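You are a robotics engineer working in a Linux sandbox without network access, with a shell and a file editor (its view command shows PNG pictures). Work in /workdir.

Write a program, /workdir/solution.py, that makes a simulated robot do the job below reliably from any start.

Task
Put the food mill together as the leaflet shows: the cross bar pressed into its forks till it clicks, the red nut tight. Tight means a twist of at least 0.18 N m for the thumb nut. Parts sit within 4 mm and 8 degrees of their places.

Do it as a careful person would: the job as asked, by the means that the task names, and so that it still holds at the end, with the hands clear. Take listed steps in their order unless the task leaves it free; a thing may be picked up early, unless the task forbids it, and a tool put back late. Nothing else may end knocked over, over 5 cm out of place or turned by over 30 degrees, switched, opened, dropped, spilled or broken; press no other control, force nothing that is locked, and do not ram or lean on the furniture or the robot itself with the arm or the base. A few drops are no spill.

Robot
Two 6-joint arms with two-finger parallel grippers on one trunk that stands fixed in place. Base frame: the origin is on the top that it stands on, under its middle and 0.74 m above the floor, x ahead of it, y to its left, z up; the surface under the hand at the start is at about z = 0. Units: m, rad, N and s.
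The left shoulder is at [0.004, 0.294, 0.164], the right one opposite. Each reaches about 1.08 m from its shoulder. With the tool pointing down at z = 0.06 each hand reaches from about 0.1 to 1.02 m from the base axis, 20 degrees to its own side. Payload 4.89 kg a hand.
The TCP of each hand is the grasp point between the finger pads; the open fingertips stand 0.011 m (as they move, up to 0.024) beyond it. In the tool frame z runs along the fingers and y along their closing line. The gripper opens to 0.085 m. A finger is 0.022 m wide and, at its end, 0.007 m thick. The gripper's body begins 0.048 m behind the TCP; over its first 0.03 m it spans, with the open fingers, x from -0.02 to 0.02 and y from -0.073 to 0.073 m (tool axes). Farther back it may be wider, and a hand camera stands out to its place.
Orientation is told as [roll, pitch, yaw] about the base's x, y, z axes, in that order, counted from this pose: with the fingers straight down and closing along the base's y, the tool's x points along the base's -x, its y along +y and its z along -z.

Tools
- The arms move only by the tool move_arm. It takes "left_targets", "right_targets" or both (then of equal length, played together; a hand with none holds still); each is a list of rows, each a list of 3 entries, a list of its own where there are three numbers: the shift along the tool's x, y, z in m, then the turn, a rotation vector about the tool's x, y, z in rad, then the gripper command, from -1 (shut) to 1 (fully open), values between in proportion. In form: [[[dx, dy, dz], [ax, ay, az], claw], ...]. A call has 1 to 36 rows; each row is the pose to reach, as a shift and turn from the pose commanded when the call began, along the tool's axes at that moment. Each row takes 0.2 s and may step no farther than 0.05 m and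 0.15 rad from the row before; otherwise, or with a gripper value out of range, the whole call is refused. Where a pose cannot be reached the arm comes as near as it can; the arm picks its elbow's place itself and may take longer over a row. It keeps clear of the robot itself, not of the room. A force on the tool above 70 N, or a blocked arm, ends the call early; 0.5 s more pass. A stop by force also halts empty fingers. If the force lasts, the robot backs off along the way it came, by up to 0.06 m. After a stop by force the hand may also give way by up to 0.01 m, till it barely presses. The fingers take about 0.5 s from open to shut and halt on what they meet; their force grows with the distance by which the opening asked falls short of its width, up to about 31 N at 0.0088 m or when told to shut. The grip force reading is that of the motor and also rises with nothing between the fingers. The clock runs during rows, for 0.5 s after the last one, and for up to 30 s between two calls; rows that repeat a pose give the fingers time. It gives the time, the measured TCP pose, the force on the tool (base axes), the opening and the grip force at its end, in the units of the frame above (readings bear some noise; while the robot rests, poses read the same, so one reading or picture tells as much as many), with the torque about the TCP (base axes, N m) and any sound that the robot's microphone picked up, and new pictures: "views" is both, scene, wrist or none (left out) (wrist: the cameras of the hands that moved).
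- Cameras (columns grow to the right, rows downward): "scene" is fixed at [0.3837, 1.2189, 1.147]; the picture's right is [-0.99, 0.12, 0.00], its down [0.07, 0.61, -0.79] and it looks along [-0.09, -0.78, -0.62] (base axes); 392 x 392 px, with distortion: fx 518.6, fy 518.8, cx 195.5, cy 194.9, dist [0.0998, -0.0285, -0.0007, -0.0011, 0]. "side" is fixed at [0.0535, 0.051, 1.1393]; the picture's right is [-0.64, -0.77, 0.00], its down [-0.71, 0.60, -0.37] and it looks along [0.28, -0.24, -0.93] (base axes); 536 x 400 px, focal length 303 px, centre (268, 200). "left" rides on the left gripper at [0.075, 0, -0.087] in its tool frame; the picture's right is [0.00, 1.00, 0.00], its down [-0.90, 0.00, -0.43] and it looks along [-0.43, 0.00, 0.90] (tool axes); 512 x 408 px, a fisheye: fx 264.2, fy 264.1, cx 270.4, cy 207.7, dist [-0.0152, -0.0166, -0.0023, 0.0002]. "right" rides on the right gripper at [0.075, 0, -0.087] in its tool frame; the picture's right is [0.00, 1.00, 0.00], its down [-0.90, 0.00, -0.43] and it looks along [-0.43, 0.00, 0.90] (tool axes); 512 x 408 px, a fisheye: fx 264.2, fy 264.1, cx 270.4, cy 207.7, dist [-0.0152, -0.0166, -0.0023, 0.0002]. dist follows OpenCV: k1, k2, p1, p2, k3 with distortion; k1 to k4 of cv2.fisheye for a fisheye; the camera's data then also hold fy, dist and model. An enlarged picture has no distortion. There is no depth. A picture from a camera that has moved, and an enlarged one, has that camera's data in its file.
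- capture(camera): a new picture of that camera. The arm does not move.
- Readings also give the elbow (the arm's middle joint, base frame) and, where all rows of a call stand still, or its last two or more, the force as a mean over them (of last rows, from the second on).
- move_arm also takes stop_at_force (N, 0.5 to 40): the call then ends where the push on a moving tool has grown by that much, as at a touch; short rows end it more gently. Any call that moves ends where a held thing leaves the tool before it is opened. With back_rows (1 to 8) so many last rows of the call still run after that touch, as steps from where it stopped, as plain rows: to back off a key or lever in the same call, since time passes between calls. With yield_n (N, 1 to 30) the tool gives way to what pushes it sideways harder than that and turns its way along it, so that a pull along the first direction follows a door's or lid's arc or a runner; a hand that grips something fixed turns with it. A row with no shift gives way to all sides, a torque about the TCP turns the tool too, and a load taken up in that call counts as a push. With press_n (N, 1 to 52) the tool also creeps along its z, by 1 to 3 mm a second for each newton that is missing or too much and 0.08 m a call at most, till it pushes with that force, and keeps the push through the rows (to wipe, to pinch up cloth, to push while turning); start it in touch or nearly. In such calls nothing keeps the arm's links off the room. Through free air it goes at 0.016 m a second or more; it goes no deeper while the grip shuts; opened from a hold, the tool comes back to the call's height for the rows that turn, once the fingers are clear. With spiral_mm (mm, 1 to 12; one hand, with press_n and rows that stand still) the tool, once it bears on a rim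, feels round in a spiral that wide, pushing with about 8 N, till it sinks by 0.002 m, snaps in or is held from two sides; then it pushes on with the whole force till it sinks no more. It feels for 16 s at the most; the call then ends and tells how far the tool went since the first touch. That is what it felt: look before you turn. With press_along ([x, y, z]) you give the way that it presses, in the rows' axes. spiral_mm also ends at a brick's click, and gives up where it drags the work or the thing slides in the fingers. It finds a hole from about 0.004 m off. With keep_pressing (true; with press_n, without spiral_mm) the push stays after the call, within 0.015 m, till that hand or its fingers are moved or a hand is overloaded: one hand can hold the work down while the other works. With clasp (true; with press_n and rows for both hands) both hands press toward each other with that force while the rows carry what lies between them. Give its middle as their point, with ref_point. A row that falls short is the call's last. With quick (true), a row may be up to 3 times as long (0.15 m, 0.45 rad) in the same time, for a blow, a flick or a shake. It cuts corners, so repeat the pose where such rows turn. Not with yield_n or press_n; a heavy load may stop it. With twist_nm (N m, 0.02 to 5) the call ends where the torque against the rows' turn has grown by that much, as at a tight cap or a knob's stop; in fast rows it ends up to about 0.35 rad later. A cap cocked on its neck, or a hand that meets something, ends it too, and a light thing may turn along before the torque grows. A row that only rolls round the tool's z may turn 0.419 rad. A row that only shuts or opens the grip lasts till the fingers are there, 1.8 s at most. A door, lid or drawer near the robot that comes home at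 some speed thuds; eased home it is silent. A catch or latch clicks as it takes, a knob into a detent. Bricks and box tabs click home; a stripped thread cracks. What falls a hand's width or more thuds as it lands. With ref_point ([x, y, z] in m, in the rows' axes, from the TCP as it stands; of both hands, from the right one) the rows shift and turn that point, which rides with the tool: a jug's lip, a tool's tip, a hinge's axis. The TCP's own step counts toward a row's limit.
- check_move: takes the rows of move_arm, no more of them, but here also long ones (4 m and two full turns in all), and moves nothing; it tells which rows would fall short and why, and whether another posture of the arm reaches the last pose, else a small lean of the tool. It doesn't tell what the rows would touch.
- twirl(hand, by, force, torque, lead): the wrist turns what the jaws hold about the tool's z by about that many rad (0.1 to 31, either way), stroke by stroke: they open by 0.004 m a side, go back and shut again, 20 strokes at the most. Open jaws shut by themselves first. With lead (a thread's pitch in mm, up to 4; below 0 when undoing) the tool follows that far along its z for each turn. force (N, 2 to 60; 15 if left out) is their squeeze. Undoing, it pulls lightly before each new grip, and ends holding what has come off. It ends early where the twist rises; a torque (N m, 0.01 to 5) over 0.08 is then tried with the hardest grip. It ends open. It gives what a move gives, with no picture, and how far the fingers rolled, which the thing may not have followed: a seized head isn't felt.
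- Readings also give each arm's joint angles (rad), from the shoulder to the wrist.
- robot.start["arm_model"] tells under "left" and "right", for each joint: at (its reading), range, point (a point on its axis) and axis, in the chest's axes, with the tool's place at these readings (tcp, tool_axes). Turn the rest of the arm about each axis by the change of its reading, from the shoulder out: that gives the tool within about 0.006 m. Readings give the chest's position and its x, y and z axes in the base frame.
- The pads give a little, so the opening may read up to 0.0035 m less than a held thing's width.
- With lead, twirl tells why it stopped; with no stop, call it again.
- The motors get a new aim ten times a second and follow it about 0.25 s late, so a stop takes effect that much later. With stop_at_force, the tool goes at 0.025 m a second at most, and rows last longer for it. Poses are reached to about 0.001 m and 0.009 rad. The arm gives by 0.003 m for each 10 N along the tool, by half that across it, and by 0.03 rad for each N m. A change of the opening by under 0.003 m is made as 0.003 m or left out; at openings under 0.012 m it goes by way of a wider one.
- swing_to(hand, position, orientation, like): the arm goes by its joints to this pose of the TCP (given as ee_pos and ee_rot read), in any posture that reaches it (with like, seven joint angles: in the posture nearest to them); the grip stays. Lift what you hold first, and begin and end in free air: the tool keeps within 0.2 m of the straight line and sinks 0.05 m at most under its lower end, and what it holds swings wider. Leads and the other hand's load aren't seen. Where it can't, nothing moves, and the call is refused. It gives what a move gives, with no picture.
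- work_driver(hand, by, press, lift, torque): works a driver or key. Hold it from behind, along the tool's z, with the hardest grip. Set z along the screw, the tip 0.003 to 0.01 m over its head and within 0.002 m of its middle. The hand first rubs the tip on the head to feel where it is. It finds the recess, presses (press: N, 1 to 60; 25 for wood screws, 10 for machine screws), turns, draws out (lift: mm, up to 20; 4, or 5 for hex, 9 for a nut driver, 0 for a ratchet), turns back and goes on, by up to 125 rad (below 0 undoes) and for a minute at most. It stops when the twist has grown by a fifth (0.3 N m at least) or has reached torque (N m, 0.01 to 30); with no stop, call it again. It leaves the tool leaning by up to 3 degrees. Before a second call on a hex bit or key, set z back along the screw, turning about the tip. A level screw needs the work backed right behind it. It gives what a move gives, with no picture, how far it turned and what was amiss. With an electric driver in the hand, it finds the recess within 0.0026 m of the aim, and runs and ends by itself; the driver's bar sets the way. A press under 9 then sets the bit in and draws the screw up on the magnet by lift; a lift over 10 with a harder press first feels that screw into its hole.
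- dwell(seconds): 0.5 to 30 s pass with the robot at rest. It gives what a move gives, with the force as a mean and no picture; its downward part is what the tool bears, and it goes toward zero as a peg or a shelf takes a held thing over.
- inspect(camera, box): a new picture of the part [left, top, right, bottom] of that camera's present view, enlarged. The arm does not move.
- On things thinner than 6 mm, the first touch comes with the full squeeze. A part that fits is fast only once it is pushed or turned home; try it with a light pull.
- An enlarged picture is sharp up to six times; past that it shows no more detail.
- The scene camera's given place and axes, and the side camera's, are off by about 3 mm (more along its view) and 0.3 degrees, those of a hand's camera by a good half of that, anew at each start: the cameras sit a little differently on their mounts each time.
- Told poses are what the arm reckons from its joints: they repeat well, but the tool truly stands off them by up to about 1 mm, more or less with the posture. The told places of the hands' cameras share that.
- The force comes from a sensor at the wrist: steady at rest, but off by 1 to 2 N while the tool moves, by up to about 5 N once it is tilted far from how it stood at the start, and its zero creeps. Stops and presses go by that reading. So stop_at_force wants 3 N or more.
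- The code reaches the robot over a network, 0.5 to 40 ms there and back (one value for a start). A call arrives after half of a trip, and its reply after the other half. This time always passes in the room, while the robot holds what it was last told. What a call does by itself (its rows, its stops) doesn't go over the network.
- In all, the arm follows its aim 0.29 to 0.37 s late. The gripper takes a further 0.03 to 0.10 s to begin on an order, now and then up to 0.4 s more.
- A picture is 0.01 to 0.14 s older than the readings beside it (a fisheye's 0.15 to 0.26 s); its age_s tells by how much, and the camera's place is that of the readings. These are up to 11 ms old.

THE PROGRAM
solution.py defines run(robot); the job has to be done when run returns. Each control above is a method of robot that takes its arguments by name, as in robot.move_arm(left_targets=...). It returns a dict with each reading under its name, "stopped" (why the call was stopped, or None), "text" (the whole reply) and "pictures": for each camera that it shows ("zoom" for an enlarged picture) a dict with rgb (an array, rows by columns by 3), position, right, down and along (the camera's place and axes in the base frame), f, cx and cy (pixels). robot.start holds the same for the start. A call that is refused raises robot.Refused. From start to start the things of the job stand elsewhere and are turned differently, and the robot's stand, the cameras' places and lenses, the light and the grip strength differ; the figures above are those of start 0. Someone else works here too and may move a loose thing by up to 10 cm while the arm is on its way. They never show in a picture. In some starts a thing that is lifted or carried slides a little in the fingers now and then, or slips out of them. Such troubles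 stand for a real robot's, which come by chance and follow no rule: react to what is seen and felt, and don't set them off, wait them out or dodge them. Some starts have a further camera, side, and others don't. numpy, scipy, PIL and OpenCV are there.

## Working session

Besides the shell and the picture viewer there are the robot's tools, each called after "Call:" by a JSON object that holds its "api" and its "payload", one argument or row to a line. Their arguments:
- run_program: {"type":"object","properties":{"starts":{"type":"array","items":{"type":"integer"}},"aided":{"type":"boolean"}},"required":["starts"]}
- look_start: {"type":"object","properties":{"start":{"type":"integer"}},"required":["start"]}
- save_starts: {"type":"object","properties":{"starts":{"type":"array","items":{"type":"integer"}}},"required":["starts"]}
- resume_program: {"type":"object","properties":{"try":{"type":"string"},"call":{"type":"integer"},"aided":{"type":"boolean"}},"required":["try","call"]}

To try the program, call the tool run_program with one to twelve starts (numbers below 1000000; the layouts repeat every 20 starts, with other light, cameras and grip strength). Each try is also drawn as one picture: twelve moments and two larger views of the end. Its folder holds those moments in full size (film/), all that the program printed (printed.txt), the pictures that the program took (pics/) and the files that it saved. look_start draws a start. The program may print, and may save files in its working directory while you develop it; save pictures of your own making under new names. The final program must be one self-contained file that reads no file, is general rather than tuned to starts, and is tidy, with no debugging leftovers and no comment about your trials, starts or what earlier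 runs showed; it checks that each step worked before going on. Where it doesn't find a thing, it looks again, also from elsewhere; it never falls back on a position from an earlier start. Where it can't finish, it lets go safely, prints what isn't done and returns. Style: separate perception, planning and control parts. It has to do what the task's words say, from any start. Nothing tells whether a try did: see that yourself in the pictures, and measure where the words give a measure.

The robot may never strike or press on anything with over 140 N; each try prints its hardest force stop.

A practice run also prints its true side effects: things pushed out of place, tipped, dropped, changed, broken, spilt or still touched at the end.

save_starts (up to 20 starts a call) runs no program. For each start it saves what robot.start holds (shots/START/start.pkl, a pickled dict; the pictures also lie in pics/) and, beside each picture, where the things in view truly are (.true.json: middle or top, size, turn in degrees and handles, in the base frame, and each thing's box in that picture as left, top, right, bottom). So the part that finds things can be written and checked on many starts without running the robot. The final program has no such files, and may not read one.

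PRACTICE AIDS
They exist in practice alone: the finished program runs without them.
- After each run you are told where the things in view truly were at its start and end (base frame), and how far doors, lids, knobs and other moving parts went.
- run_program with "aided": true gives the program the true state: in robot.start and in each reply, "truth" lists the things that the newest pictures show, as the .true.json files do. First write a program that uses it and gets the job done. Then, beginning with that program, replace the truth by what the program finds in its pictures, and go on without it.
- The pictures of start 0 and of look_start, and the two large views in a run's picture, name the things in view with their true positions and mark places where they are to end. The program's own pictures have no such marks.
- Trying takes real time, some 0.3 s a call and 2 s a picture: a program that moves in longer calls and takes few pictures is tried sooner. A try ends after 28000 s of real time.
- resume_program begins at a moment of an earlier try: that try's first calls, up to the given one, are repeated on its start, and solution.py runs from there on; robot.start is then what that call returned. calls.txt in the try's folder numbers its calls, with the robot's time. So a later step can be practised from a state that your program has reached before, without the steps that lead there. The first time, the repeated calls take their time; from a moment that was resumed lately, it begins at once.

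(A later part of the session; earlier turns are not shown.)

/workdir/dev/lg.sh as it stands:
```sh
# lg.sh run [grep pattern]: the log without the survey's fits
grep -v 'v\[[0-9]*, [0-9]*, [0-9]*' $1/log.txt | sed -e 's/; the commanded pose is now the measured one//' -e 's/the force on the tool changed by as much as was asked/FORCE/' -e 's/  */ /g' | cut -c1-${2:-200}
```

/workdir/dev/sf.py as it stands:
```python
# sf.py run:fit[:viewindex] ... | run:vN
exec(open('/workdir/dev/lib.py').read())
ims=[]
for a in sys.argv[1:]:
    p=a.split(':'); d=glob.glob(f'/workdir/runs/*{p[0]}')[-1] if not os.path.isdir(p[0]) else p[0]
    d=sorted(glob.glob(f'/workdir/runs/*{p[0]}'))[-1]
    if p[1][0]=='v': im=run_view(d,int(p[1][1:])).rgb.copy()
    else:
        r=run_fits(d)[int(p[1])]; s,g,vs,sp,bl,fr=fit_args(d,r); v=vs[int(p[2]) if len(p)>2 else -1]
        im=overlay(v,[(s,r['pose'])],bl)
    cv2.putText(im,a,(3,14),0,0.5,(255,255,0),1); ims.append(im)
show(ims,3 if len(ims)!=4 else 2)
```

View /workdir/runs/030_start72/film.png

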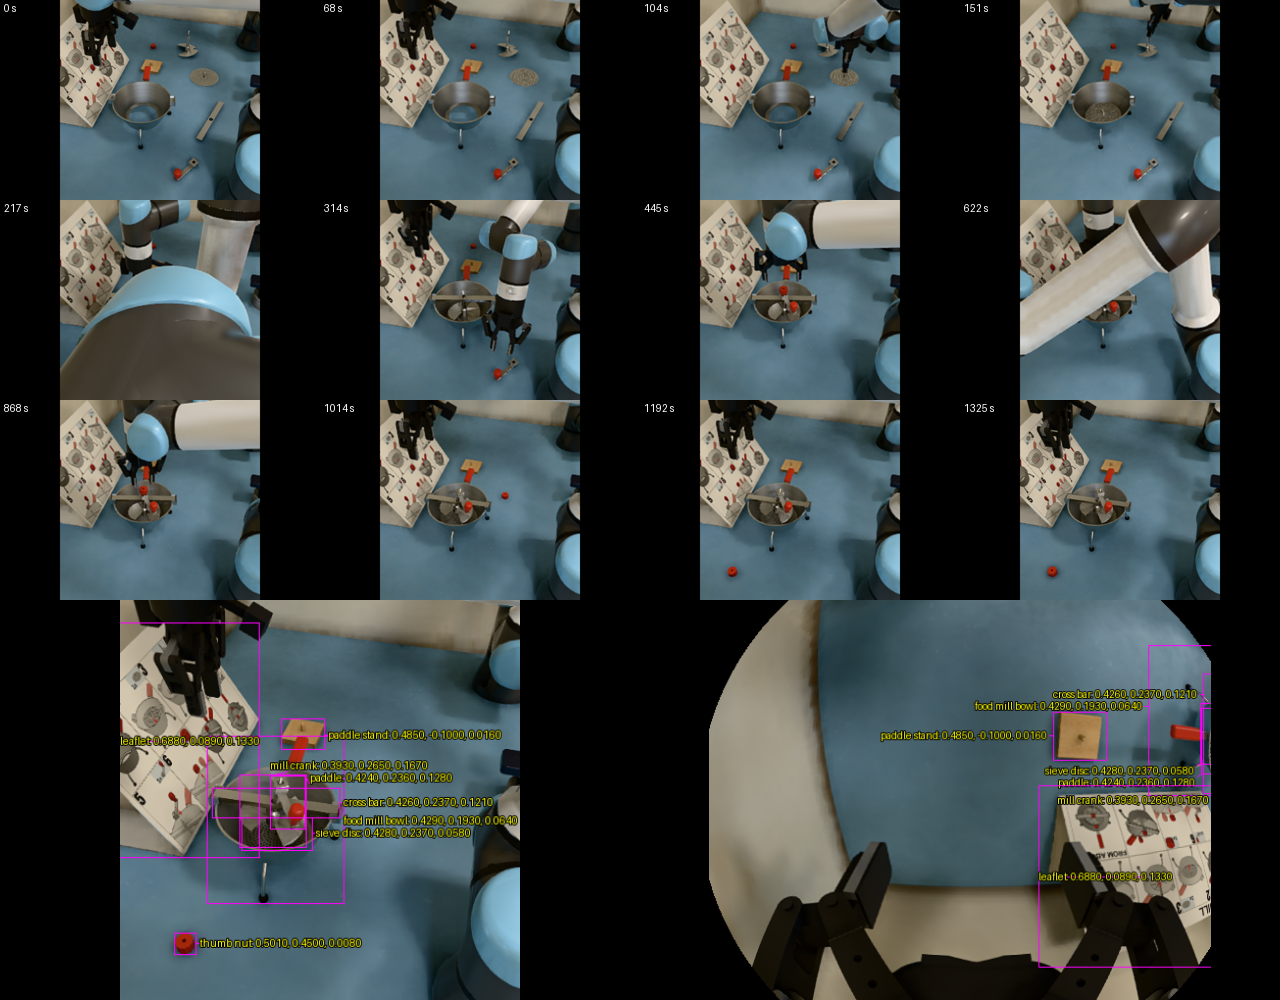

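```bash
cd /workdir; sh dev/lg.sh runs/030_start72 190 | awk '/> mount nut/{f=1} f' | head -130 | cut -c1-170
```

```text
> mount nut
 plan nut right fit rest [-0.8 -0.1] tilt 0 grip [ 0. 0. 27.1] 1.2s
c166 t389 move l n17 p=[453.5 634.3 350.1] F=[-0.2 0.5 0.3] open=35.6 
> grasp nut right
c167 t390 move r n3 p=[ 488.4 -286.4 350.4] F=[ 0. 0.5 -0.2] open=40.8 
c168 t393 move r n10 p=[ 526.6 -260.4 106.4] F=[-0.5 -0.4 0.5] open=40.8 
 fit135 nut v[57, 58] sup 0.97 p=[ 526.6 -258.7 1.7] r=[ 0.1 -0.1 -2. ] | d p=[-0.8 1.6 1.7] r=[ 0.1 -0.1 -2. ]
 fit136 stand v[57] sup 0.98 p=[486.8 -98.8 -0.1] r=[-0. -0. -0.] | d p=[-1.3 1. -0.1] r=[-0. -0. -0.2]
c171 t394 move r n3 p=[ 526.3 -259.4 106.5] F=[-0.1 -0.4 0.3] open=40.8 
c172 t398 move r n8 {'stop_at_force': 5} p=[ 526.7 -258.5 63.8] F=[-0.2 -0.4 0.7] open=40.8 
 fit137 nut v[59, 60] sup 0.98 p=[ 526.6 -258.7 1.5] r=[ 0.1 -0.2 -2. ] | d p=[ 0. -0.1 1.5] r=[ 0.1 -0.2 -0. ]
 fit138 stand v[59] sup 0.97 p=[486.8 -98.7 0.1] r=[ 0. -0. 0.] | d p=[-1.3 1.1 0.1] r=[ 0. -0. -0.1]
c175 t399 move r n3 p=[ 526.7 -258.5 63.9] F=[-0.4 -0.2 0.5] open=40.8 
c176 t402 move r n8 {'stop_at_force': 5} p=[ 526.5 -259.3 28.1] F=[-0.6 -0.3 0.8] open=40.8 
c177 t404 move r n3 p=[ 526.4 -259.3 28.2] F=[-0.4 -0.4 0.7] open=26.7 
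c178 t405 move r n3 p=[ 526.3 -259.3 53.1] F=[-0.5 -0.6 -0.6] open=26.7 
> insert
> aim
c179 t410 move r n22 p=[405.9 227.2 230. ] F=[-0.2 -0.4 -0.2] open=26.7 
c180 t412 move r n3 p=[406.9 240.7 205.3] F=[-0.2 -0.7 0.6] open=26.7 
 fit139 nut v[61, 62] sup 0.92 p=[407.2 240.3 178.5] r=[-0.1 -0. 88.9] | d p=[ 0.4 -0.1 -0.3] r=[-0. 0.1 0.1]
 fit140 nut v[61, 62] sup 0.92 p=[407.2 240.2 178.7] r=[-0.2 0. 88.9] | d p=[ 0.6 -0.1 -0.5] r=[-0.1 0.2 0. ]
 fit141 bowl v[61] sup 0.82 p=[413. 220.1 -1.7] r=[ 0. 0.1 -165.5] | d p=[-1.5 -0.8 0. ] r=[ 0. -0. 0.5]
 fit142 paddle v[61, 63] sup 0.80 p=[413.3 222.1 47.2] r=[ -0.7 -0. 134. ] | d p=[ 0.1 -0.6 0.3] r=[-0.5 0.5 -0.9]
c184 t414 move r n3 p=[412.5 222.4 191.3] F=[-0.3 0. 0. ] open=26.7 
c185 t417 move r n10 {'stop_at_force': 4} p=[412. 223.1 180.4] F=[-0.4 -0.2 0.6] open=26.7 stopped in row 9 (right hand): FORCE; the commanded pose now lies on the row's 
c186 t418 move r n3 p=[412. 223.1 180.3] F=[-0.6 -0.4 0.2] open=39.7 
c187 t420 move r n5 p=[412. 223.1 260.4] F=[-0.6 -0.6 -1. ] open=39.7 
> sits nut right
 fit143 bowl v[64] sup 0.85 p=[413.4 220.8 -1.4] r=[ 0. 0.1 -165.9] | d p=[-0.5 -0.5 0.2] r=[ 0. 0. -0.4]
 fit144 nut v[64, 65] sup 0.90 p=[410. 223.1 151.1] r=[-2.4 -0.4 89.4] | d p=[0.6 2.3 0.1] r=[-1.8 1.3 0.1]
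 fit145 nut v[64, 65] sup 0.92 p=[410.3 222.3 153.9] r=[-2.1 -0.6 89.5] | d p=[-0.2 2.1 2.9] r=[-1.7 0.9 0.1]
## Trying again: the nut doesn't sit right.
> recover nut
> free_hands
> look_into_bowl nut
c190 t426 move r n22 p=[ 490.4 -286.5 349.7] F=[0. 0.1 0.2] open=39.7 
c191 t427 move l n3 p=[453.6 634.2 350. ] F=[-0.2 0.5 0.4] open=85.3 
c192 t432 move l n22 p=[465.7 322. 265.7] F=[0. 0.5 0.4] open=85.3 
c193 t435 move l n11 p=[395.5 202.4 228.2] F=[-0.1 0.7 0.7] open=85.3 
c195 t440 move l n22 p=[437.8 214.4 228.1] F=[-0.2 0.7 0.5] open=85.3 
c197 t445 move l n22 p=[404.4 240.3 229.4] F=[-0.4 0.2 1. ] open=85.3 
c198 t447 move l n4 p=[400.4 242.7 228.5] F=[-0.8 0.2 0.3] open=85.3 
## Done: fit the nut.
> tighten_nut
c200 t456 move l n3 p=[400.4 242.6 228.4] F=[-1. 0.1 0.4] open=0.0 
c201 t460 move l n20 p=[481.7 347.1 183.6] F=[ 0.6 -2.8 -1.8] open=0.0 
c202 t465 move l n10 {'stop_at_force': 5} p=[450. 290.2 160.3] F=[ 1.5 -2.1 -0.8] open=0.0 
c203 t470 move r n22 p=[411. 221.5 235. ] F=[ 0.1 -1.1 0.3] open=39.7 
> sits nut right
 fit171 bowl v[69] sup 0.78 p=[413.1 220.8 -1.5] r=[ 0. 0. -166.5] | d p=[-1.8 -0.8 0.1] r=[ 0. -0. -0.7]
 fit172 nut v[69, 70] sup 0.73 p=[410.8 223.9 149.9] r=[-2.1 -0.3 59.6] | d p=[1.2 1. 0.1] r=[-0.2 -0.5 2.2]
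 fit173 nut v[69, 70] sup 0.94 p=[410.5 222.7 153.7] r=[-1.8 -1.1 59.4] | d p=[-0.1 0.5 3.9] r=[-0.3 -1.3 2. ]
## Trying again: the nut isn't on its thread.
> recover nut
> free_hands
> look_into_bowl nut
c206 t476 move r n22 p=[ 488.8 -285.8 350.3] F=[ 0. -0.2 -0.5] open=39.7 
c207 t478 move l n3 p=[450. 290.3 159.8] F=[ 0.9 -2.5 -1. ] open=85.3 
c208 t483 move l n22 p=[402.1 234.5 253.6] F=[ 1.1 -1. 0. ] open=85.3 
c209 t486 move l n15 p=[395.1 202.5 228.2] F=[-0.1 1.3 -0.1] open=85.3 
c211 t492 move l n22 p=[437.4 214.1 228.3] F=[-1.2 1. 0.1] open=85.3 
c213 t497 move l n22 p=[404.5 240.7 228.8] F=[-0.5 -0.1 0.3] open=85.3 
c214 t498 move l n4 p=[400.2 242.3 228.9] F=[-0.2 0.2 0.7] open=85.3 
## Done: fit the nut.
> tighten_nut
c216 t506 move l n3 p=[400.3 242.3 228.9] F=[-0.2 0.4 0.9] open=0.0 
c217 t511 move l n20 p=[481.5 347.2 183.5] F=[ 0.8 -1.9 -1.5] open=0.0 
c218 t515 move l n9 {'stop_at_force': 5} p=[450.5 289.9 159.5] F=[ 1.1 -2.5 -1.7] open=0.0 
c219 t520 move r n22 p=[410. 220.6 234.9] F=[ 0.4 -0.9 0.1] open=39.7 
> sits nut right
 fit199 bowl v[74] sup 0.80 p=[413.5 220.4 -1.7] r=[ 0.1 0. -166.5] | d p=[-2. -0.3 0.1] r=[ 0. -0. -0.7]
 fit200 nut v[74, 75] sup 0.73 p=[411. 223.8 149.9] r=[ -2.3 1.8 149.6] | d p=[ 1.2 -1.3 0.1] r=[-0.2 0.7 1.6]
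 fit201 nut v[74, 75] sup 0.94 p=[410.6 222.5 154. ] r=[ -2.7 0.7 149.5] | d p=[0.7 0.1 4.1] r=[-1.1 0.7 1.4]
## Trying again: the nut isn't on its thread.
> recover nut
> free_hands
> look_into_bowl nut
c222 t526 move r n22 p=[ 488.3 -285.7 349.9] F=[ 0. -0.2 0.2] open=39.7 
c223 t528 move l n3 p=[450.5 289.9 159.5] F=[ 0.8 -2.7 -1.9] open=84.8 
c224 t533 move l n22 p=[402.1 235.3 253.6] F=[ 1.8 -1.1 -0.3] open=84.8 
c225 t537 move l n15 p=[395.7 202.6 228.2] F=[-0.2 0.4 0.4] open=84.8 
c227 t542 move l n22 p=[437.9 213.7 228. ] F=[-0.8 0.4 0.2] open=84.8 
c229 t547 move l n22 p=[404.1 239.1 228.6] F=[-0.1 -0.1 0. ] open=84.8 
c230 t549 move l n4 p=[400.8 242.6 228.3] F=[-0.5 0. 0.2] open=84.8 
## Done: fit the nut.
> tighten_nut
c232 t556 move l n3 p=[400.9 242.6 228.2] F=[-0.5 -0.4 0.1] open=0.0 
c233 t561 move l n20 p=[481.6 347.7 184. ] F=[ 0.9 -2. -1.2] open=0.0 
c234 t566 move l n10 {'stop_at_force': 5} p=[450.1 289.8 160.2] F=[ 0.7 -1.6 -1.1] open=0.0 
c235 t571 move r n22 p=[410.2 220.6 235.9] F=[ 0.3 -0.9 0. ] open=39.7 
> sits nut right
 fit227 bowl v[79] sup 0.80 p=[413.5 220.3 -1.8] r=[ 0.1 -0. -166.5] | d p=[-1.8 -0.3 0.1] r=[ 0. -0. -0.8]
 fit228 nut v[79, 80] sup 0.72 p=[410.9 223.8 149.9] r=[-2.1 -0.9 29.6] | d p=[0.7 1.8 0.1] r=[ 0.5 -0.9 1.4]
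 fit229 nut v[79, 80] sup 0.94 p=[410.5 222.4 154. ] r=[-1.5 -1.5 29.5] | d p=[-0.3 0.6 4.1] r=[ 0.9 -1.7 1.3]
## Trying again: the nut isn't on its thread.
> recover nut
> free_hands
> look_into_bowl nut
c238 t577 move r n22 p=[ 489.3 -286.2 351.4] F=[ 0.4 0. -0.2] open=39.7 
c239 t578 move l n3 p=[450.1 289.8 160.3] F=[ 1. -1.8 -1.5] open=85.3 
c240 t584 move l n22 p=[401.9 234.8 253.5] F=[ 1.4 -1.9 -0.7] open=85.3 
c241 t587 move l n15 p=[396. 202.8 228.1] F=[-0.6 0.9 -0.4] open=85.3 
c243 t592 move l n22 p=[437.7 213.9 228.6] F=[-0.6 0.5 0.3] open=85.3 
c245 t598 move l n22 p=[404.4 238.9 228. ] F=[ 0.4 -0.5 -0.2] open=85.3 
c246 t599 move l n4 p=[400.8 242.3 228.3] F=[0.9 0.2 0.4] open=85.3 
## Done: fit the nut.
> tighten_nut
c248 t608 move l n3 p=[400.9 242.3 228.2] F=[0.8 0.1 0.4] open=0.0 
c249 t613 move l n20 p=[481.5 347.9 184.1] F=[ 0.7 -2.3 -2. ] open=0.0 
c250 t617 move l n11 {'stop_at_force': 5} p=[450.3 289.3 160.2] F=[ 0.5 -1.6 -2.5] open=0.0 
c251 t622 move r n22 p=[409.4 221.8 238.7] F=[ 0.2 -0.8 -0.1] open=39.7 
> sits nut right
 fit255 bowl v[84] sup 0.82 p=[413.3 220.3 -1.9] r=[ 0.1 -0.1 -166.4] | d p=[-1.6 -0.4 0.1] r=[ 0. -0. -0.6]
 fit256 nut v[84, 85] sup 0.73 p=[411. 223.8 149.7] r=[ 1.1 -2.8 -150.4] | d p=[-1.1 -1.5 0.1] r=[-0.2 0.7 0.5]
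 fit257 nut v[84, 85] sup 0.95 p=[410.7 222.4 153.9] r=[ 1.9 -1.9 -150.5] | d p=[-0. -0.3 4.3] r=[-0.6 1.5 0.4]
## Trying again: the nut isn't on its thread.
> recover nut
> free_hands
> look_into_bowl nut
c254 t628 move r n22 p=[ 487.8 -285.9 349.5] F=[ 0.5 -0.4 0. ] open=39.7 
c255 t630 move l n3 p=[450.3 289.4 160.2] F=[ 0.8 -1.3 -2.6] open=85.3 
c256 t635 move l n22 p=[401.8 234.4 254. ] F=[ 1.9 -1.6 -0.2] open=85.3 
c257 t639 move l n15 p=[395.9 202.3 228.3] F=[0.1 0.2 0.5] open=85.3 
c259 t644 move l n22 p=[437.1 214.4 227.9] F=[-0.1 0.6 -0.1] open=85.3 
c261 t649 move l n22 p=[404.1 239.6 228.9] F=[0.9 0.9 0.2] open=85.3 
c262 t651 move l n4 p=[400.6 241.5 227.7] F=[0.9 0.2 0. ] open=85.3 
## Done: fit the nut.
> tighten_nut
c264 t659 move l n3 p=[400.6 241.5 227.7] F=[ 1.2 -0.1 0. ] open=0.0 
```

```bash
cd /workdir; sh dev/lg.sh runs/030_start72 190 | awk '/^c3[0-2][0-9] /{f=1} f' | grep -v "move . n22\|n3 p" | head -90 | cut -c1-170; for d in runs/02[349]* runs/030*; do sh dev/lg.sh $d 200 | awk '/> mount nut/{f=1} f' | awk '/> insert/{f=1} f' | grep -m4 "stop_at_force': 4\|spiral\|nut v" | grep -v "17[6-9]\.\|19[6-9]\.[0-9]\] r" | cut -c1-120 | sed "s/^/${d: -2} /"; done
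```

```text
> sits nut right
 fit339 bowl v[99] sup 0.80 p=[413.4 220.4 -1.9] r=[ 0.1 -0.2 -166.5] | d p=[-1.9 -0.7 0.1] r=[ 0. 0. -0.7]
 fit340 nut v[99, 100] sup 0.87 p=[411. 223.7 150.2] r=[ -1.2 -1.9 -30.4] | d p=[-1.1 1.5 0.1] r=[1.4 0.4 0.8]
 fit341 nut v[99, 100] sup 0.94 p=[410.7 222.9 152.8] r=[ -0.6 -1.9 -30.5] | d p=[-0.7 0.6 2.6] r=[1.9 0.5 0.8]
## Trying again: the nut isn't on its thread.
> recover nut
> free_hands
> look_into_bowl nut
c306 t796 move l n20 p=[395.7 202.7 228.7] F=[0.6 1.1 0.3] open=85.3 
c311 t807 move l n4 p=[400.1 242.7 227.7] F=[0.4 1.7 0. ] open=85.3 
## Done: fit the nut.
> tighten_nut
c314 t821 move l n20 p=[481.7 347.3 184.1] F=[ 1.2 -1.7 -1.4] open=0.0 
c315 t825 move l n10 {'stop_at_force': 5} p=[450.6 289.7 160.3] F=[ 2. -1.6 -1.6] open=0.0 
> sits nut right
 fit367 bowl v[104] sup 0.81 p=[414.1 221.3 -2.5] r=[ 0.1 -0.2 -166.1] | d p=[-2.8 -1.3 0.1] r=[ 0. -0. -0.3]
 fit368 nut v[104, 105] sup 0.78 p=[410.8 222.4 151. ] r=[ -2. -6.1 -120.6] | d p=[ 1. -0.4 -0.1] r=[ 1.8 -2. 0.5]
 fit369 nut v[104, 105] sup 0.94 p=[411.6 225.7 146. ] r=[ 0.6 -2.7 -120.5] | d p=[-2.5 -1.6 -4.9] r=[0.4 1.3 0.7]
## Trying again: the nut isn't on its thread.
> recover nut
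> free_hands
> look_into_bowl nut
c322 t847 move l n15 p=[396.1 204.2 228.1] F=[0.2 1.5 0.1] open=85.3 
c327 t858 move l n4 p=[401.6 242.6 228. ] F=[0.6 0.9 0.6] open=85.3 
 state7 after c328
> mount nut
 plan nut left fit rest [ 0. -0.1] tilt 0 grip [ 0. 0. 27.1] 1.6s
> grasp nut left
c330 t872 move l n14 p=[405.8 225.4 256.7] F=[ 0. 1.2 -0.3] open=40.8 
 fit395 nut v[109, 110] sup 0.00 p=[409.9 220.7 0. ] r=[ 0. 0. 121.] | d p=[-0. -0. 0.] r=[ 0. 0. -0.]
 fit396 nut v[109, 110] sup 0.94 p=[409.2 221.8 151.4] r=[ -2.5 0.1 119.6] | d p=[1.2 0.1 1.6] r=[-0.3 -1.4 -1.5]
 fit397 bowl v[109] sup 0.77 p=[411.8 219.7 -0.8] r=[ 0. -0. -167.1] | d p=[ 3.8 0. -0.8] r=[ 0. 0. -0.4]
c334 t877 move l n8 {'stop_at_force': 5} p=[406.3 223.1 213.2] F=[-0.2 1.5 0.3] open=40.5 
 fit398 nut v[111, 112] sup 0.00 p=[409.2 221.8 0. ] r=[ 0. 0. 119.6] | d p=[-0. 0. 0.] r=[0. 0. 0.]
 fit399 nut v[111, 112] sup 0.87 p=[409.4 221.7 151. ] r=[ -2.7 0.2 119.4] | d p=[-0.2 -0.2 -0.4] r=[ 0. 0.3 -0.2]
 fit400 bowl v[111] sup 0.77 p=[412. 219.7 -1. ] r=[ 0. -0. -167.3] | d p=[ 3.6 -0. -1. ] r=[ 0. 0. -0.6]
c338 t882 move l n9 {'stop_at_force': 5} p=[409.2 222.9 178.5] F=[0.2 2.1 0.2] open=40.5 
> insert
> aim
 fit401 nut v[113, 114] sup 0.43 p=[427.5 237.1 178.8] r=[ 0.8 1.1 117. ] | d p=[ 0.4 0.4 -0.1] r=[0. 0.6 1.1]
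 fit402 nut v[113, 114] sup 0.77 p=[426.1 236.2 178.6] r=[ 4.8 15.1 118. ] | d p=[-0.5 0.8 0.4] r=[ 0.1 12.8 -0.4]
 fit403 bowl v[113] sup 0.16 p=[412.7 219.6 -2.7] r=[ 0.1 -0.2 -166.4] | d p=[3. 0.3 0. ] r=[-0. 0. 0.3]
 fit404 bowl v[113] sup 0.74 p=[416.2 226.4 -1. ] r=[ -0. -0.1 -169.3] | d p=[-2. -5.5 -1. ] r=[ 0.1 -0. -2.7]
 fit405 paddle v[113, 115] sup 0.16 p=[414.1 229.4 50.4] r=[ -1.8 0.8 130.1] | d p=[ 2.4 1.8 -0. ] r=[ 0.1 1. -0.1]
## Trying again: the paddle doesn't show where it was fitted.
> recover nut
> free_hands
> set_down
c345 t900 move l n18 p=[505.6 448.1 64.2] F=[0.7 0.4 0.5] open=26.7 
 fit406 nut v[116, 117] sup 0.93 p=[502.7 450.3 36.9] r=[ 0.9 -0.7 -150.2] | d p=[ 0.1 -0.1 0.3] r=[-0. 0.3 -0. ]
 fit407 nut v[116, 117] sup 0.94 p=[502.3 450.6 36.4] r=[ 0.7 -0.9 -150.2] | d p=[-0.3 -0.1 0.9] r=[-0.2 0.4 0.1]
c349 t904 move l n10 {'stop_at_force': 4} p=[502.7 447.2 26.9] F=[1.3 0.4 1.2] open=26.7 
c351 t907 move l n5 p=[516.1 435.3 105.3] F=[ 1.2 -0.3 0.7] open=39.7 
> survey bowl nut
c354 t916 move l n6 p=[280. 120.4 399.8] F=[ 2.1 -0.1 0.4] open=85.3 
c356 t920 move l n17 p=[360.3 360.2 420. ] F=[-0.1 1.2 -0.7] open=85.3 
c358 t924 move l n17 p=[329.4 339.5 420.2] F=[1.6 0.3 0.2] open=85.3 
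c360 t927 move l n8 p=[488.1 285.7 349.9] F=[-0.2 1.6 -0.6] open=85.3 
c362 t931 move r n11 p=[ 279.9 -119.7 399.7] F=[ 1.7 -1.1 -0.2] open=85.3 
c364 t936 move r n17 p=[ 360.4 -360. 419.5] F=[ 1.3 -0.1 -0.3] open=85.3 
c366 t940 move r n17 p=[ 329.3 -339.6 419.9] F=[ 1. -1.5 -0.1] open=85.3 
 state8 after c367
> mount nut
 plan nut left fit rest [ 0. -0.1] tilt 0 grip [ 0. 0. 27.1] 0.4s
c368 t948 move r n8 p=[ 488.9 -285.2 351. ] F=[ 0. -1.4 -0.1] open=85.3 
> grasp nut left
c370 t954 move l n19 p=[501. 447.6 107.7] F=[-0.2 1. -0.1] open=40.5 
 fit412 nut v[124, 125] sup 0.97 p=[501.1 449.3 -1.1] r=[ -0. 0. -150.3] | d p=[-1.6 -1.6 -1.1] r=[-0. -0. 0.2]
c374 t958 move l n8 {'stop_at_force': 5} p=[500.8 449.6 60.6] F=[-0.3 1.7 0. ] open=40.0 
 fit413 nut v[126, 127] sup 0.96 p=[501.1 449.2 -1.3] r=[ 0. -0. -150.2] | d p=[ 0. 0.1 -1.3] r=[0. 0. 0.1]
c378 t963 move l n8 {'stop_at_force': 5} p=[501.3 449.2 26.3] F=[0.7 0.9 0.4] open=40.0 
> insert
> aim
c381 t969 move l n13 p=[407.4 227.1 208.2] F=[3. 2.8 5.6] open=26.7 
 fit414 nut v[128, 129] sup 0.83 p=[407.7 226.8 180.7] r=[ -1.8 -1.2 168.5] | d p=[-0.3 0.4 0.1] r=[-0.1 0.9 0.2]
 fit415 nut v[128, 129] sup 0.83 p=[407.7 226.8 180.7] r=[ -2. -1.2 168.6] | d p=[-0.4 0.4 0.1] r=[-0.2 1. 0.1]
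 fit416 bowl v[128] sup 0.78 p=[424.8 236.3 -0.4] r=[ -0.2 -0.1 -175.6] | d p=[-0.3 -1.5 -0.2] r=[-0. 0. -0.2]
 fit417 paddle v[128, 130] sup 0.36 p=[428.9 237. 51. ] r=[ 0.8 0.5 130.5] | d p=[-3.3 -2. -0.1] r=[ 0.7 -0.8 6.5]
## Trying again: the paddle doesn't show where it was fitted.
> recover nut
> free_hands
> set_down
c386 t988 move l n16 p=[299.4 50.4 62. ] F=[-0.4 1.1 -0.3] open=26.7 
 fit418 nut v[131, 132] sup 0.85 p=[299.3 51.1 34.3] r=[0.2 0.4 0.1] | d p=[ 0.1 -0.1 0.3] r=[ 0. 0. -0.2]
 fit419 nut v[131, 132] sup 0.84 p=[299.4 51.2 34.1] r=[0.2 0.4 0.1] | d p=[-0.1 -0.1 0.5] r=[ 0.1 -0. -0.2]
c390 t993 move l n10 {'stop_at_force': 4} p=[299.7 49.2 26.2] F=[0.3 0.5 0.4] open=26.7 
c392 t996 move l n5 p=[299. 48.3 106.6] F=[-0.7 1.8 -0.6] open=39.7 
> survey bowl nut
c394 t1001 move l n13 p=[279.9 119.9 400. ] F=[ 1.1 -0.1 -1.2] open=85.3 
c396 t1005 move l n17 p=[359.5 359.9 419.7] F=[-0.4 1.6 -1.1] open=85.3 
44 c224 t499 move l n10 {'stop_at_force': 4} p=[412.7 -9.5 186.3] F=[0.2 0.1 0.7] open=26.4 stopped in row 7 (left hand): F
44 c225 t509 move l n12 {'press_n': 8, 'spiral_mm': 3} p=[411.1 -6.3 180. ] F=[-0.1 0.2 0.2] open=26.4 the left tool went s
48 c163 t342 move l n10 {'stop_at_force': 4} p=[383.4 -3.6 180.9] F=[0. 0.3 0.9] open=26.8 stopped in row 9 (left hand): FO
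48  fit87 nut v[58, 59] sup 0.95 n369 p=[381.9 -7.3 151. ] r=[-1.1 0.1 30.2] | d p=[-0.3 0.8 0. ] r=[-1. 0.4 -0.7]
50  fit93 nut v[68, 69] sup 0.94 n378 p=[435.9 -49.3 151.1] r=[ 0.7 -0.8 62.9] | d p=[0.9 0.8 0.1] r=[ 0.2 -1. -0.4]
53  fit121 nut v[72, 73] sup 0.93 n517 p=[416.3 -42.6 150.9] r=[-0.2 0.4 49.2] | d p=[-0.3 0. -0.1] r=[-0. 0.4 0.1]
54  fit160 nut v[72, 73] sup 0.94 n522 p=[301.6 -30.1 151.1] r=[ 0. 0.2 45.4] | d p=[0.3 0.6 0.1] r=[ 0.1 0.1 -0.2]
58  fit85 nut v[64, 65] sup 0.94 n529 p=[295. 93.1 151.1] r=[ 0.1 0.2 59.1] | d p=[ 0.2 -0.1 0.1] r=[0.2 0.1 0.1]
59  fit86 nut v[58, 59] sup 0.94 n534 p=[ 393.2 -124.9 151.1] r=[ 0.2 0.2 102.8] | d p=[ 0.4 -0.1 0.1] r=[ 0.2 0. -0.1]
67 c156 t314 move l n10 {'stop_at_force': 4} p=[206.8 127.6 181. ] F=[-0.8 0.1 0.7] open=26.6 stopped in row 10 (left hand)
67  fit111 nut v[58, 59] sup 0.93 p=[203.9 126. 151.2] r=[ 0.3 0.4 -17.3] | d p=[-0.1 0.1 0.2] r=[ 0.3 0.4 -0.1]
75 c186 t406 move l n10 {'stop_at_force': 4} p=[ 344.7 -159.8 180.5] F=[ 0.3 0.3 -0.2] open=26.6 stopped in row 10 (left ha
75  fit122 nut v[64, 65] sup 0.93 p=[ 342. -162.3 151. ] r=[ -0.1 0.1 -36. ] | d p=[ 0.5 0.4 -0. ] r=[-0.1 0. 0. ]
60  fit123 nut v[61, 62] sup 0.84 p=[376.7 -51.9 180.1] r=[ 0.2 0.3 27.9] | d p=[-0.2 1. -0.6] r=[-0.4 0.5 -0.2]
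60  fit127 nut v[64, 65] sup 0.95 p=[362.9 -67. 151.1] r=[ 0.1 0.4 27.3] | d p=[ 0.5 -0. 0.1] r=[0.2 0.4 0.1]
61 c252 t550 move r n10 {'stop_at_force': 4} p=[400.9 116.1 180.8] F=[0.6 0.4 1.6] open=26.8 stopped in row 10 (right hand)
61  fit191 nut v[90, 91] sup 0.94 p=[400.4 116.4 151.1] r=[ -0.2 0.3 -26.5] | d p=[-0.6 0.5 0.1] r=[-0.2 0.3 -0. ]
62  fit148 nut v[71, 72] sup 0.83 p=[ 269.5 -121.8 180. ] r=[-0.3 0.7 14.1] | d p=[ 0. 0.6 -0.2] r=[-0. 0.3 0.1]
62  fit149 nut v[71, 72] sup 0.84 p=[ 269.5 -121.8 180. ] r=[-0.3 0.7 14.1] | d p=[ 0.1 0.6 -0.3] r=[0. 0.3 0.1]
62 c203 t446 move r n10 {'stop_at_force': 4} p=[ 251.7 -133.9 184.8] F=[-0.1 -0.6 -0.1] open=26.9 stopped in row 6 (right h
62 c204 t463 move r n12 {'press_n': 8, 'spiral_mm': 3} p=[ 249.6 -135.7 180.6] F=[ 0.8 -1.8 8.3] open=26.9 the right tool w
63 c480 t1017 move l n10 {'stop_at_force': 4} p=[325.9 48.1 180.9] F=[3.5 0.7 3.1] open=26.4 
63  fit252 nut v[165, 166] sup 0.93 p=[325.2 42.6 150.9] r=[-0.8 0.3 16.7] | d p=[ 0.2 0.2 -0.1] r=[-0.7 0.5 -0.8]
64 c170 t350 move l n10 {'stop_at_force': 4} p=[414.6 -5.7 181. ] F=[-0.1 -0.3 1.1] open=26.7 stopped in row 10 (left hand)
64  fit132 nut v[62, 63] sup 0.93 p=[416.6 -2.7 151.2] r=[ 0.5 -0.3 6.7] | d p=[0.9 0.6 0.2] r=[ 0.5 -0.3 0.5]
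65  fit178 nut v[72, 73] sup 0.94 p=[331.5 100. 151.1] r=[ 0.4 -0.2 70.7] | d p=[ 0.2 -0.5 0.1] r=[ 0.2 -0.4 0.1]
66  fit122 nut v[58, 59] sup 0.90 p=[330.7 119. 151.1] r=[ 0.4 0.2 34.4] | d p=[-0.1 0.3 0.1] r=[0.4 0.1 0.1]
68 c167 t382 move l n10 {'stop_at_force': 4} p=[381.9 -2.3 183.4] F=[ 1.2 -0.1 0.3] open=26.9 stopped in row 9 (left hand):
68 c168 t400 move l n12 {'press_n': 8, 'spiral_mm': 3} p=[381.4 -5.9 182.8] F=[0.7 1.6 7.3] open=26.9 the left tool went si
69  fit121 nut v[55, 56] sup 0.95 p=[ 429.4 -198.8 151.1] r=[ 0.2 -0.1 86.1] | d p=[0.5 0.1 0.1] r=[ 0.1 -0.2 0.1]
70  fit194 nut v[85, 86] sup 0.93 p=[434.2 -51.3 151.1] r=[ 0.7 0.6 93.5] | d p=[ 0.5 -0.8 0.1] r=[ 0.8 -0.1 0.6]
71  fit146 nut v[71, 72] sup 0.87 p=[426.6 131.2 182.2] r=[-0.4 0.4 66. ] | d p=[ 0.1 0.4 -3.4] r=[-2.6 0.4 13.9]
71  fit150 nut v[74, 75] sup 0.91 p=[407.6 121.9 151.2] r=[-0.2 0.1 80.4] | d p=[-0.2 -0.2 0.2] r=[-0. 0.2 0.1]
72 c185 t417 move r n10 {'stop_at_force': 4} p=[412. 223.1 180.4] F=[-0.4 -0.2 0.6] open=26.7 stopped in row 9 (right hand)
72  fit144 nut v[64, 65] sup 0.90 p=[410. 223.1 151.1] r=[-2.4 -0.4 89.4] | d p=[0.6 2.3 0.1] r=[-1.8 1.3 0.1]
```

```bash
cd /workdir; OMP_NUM_THREADS=1 python dev/sf.py 030_start72:139 030_start72:142 030_start72:145 030_start72:173 030_start72:86 030_start72:90:0
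```

```text
(no output)
```

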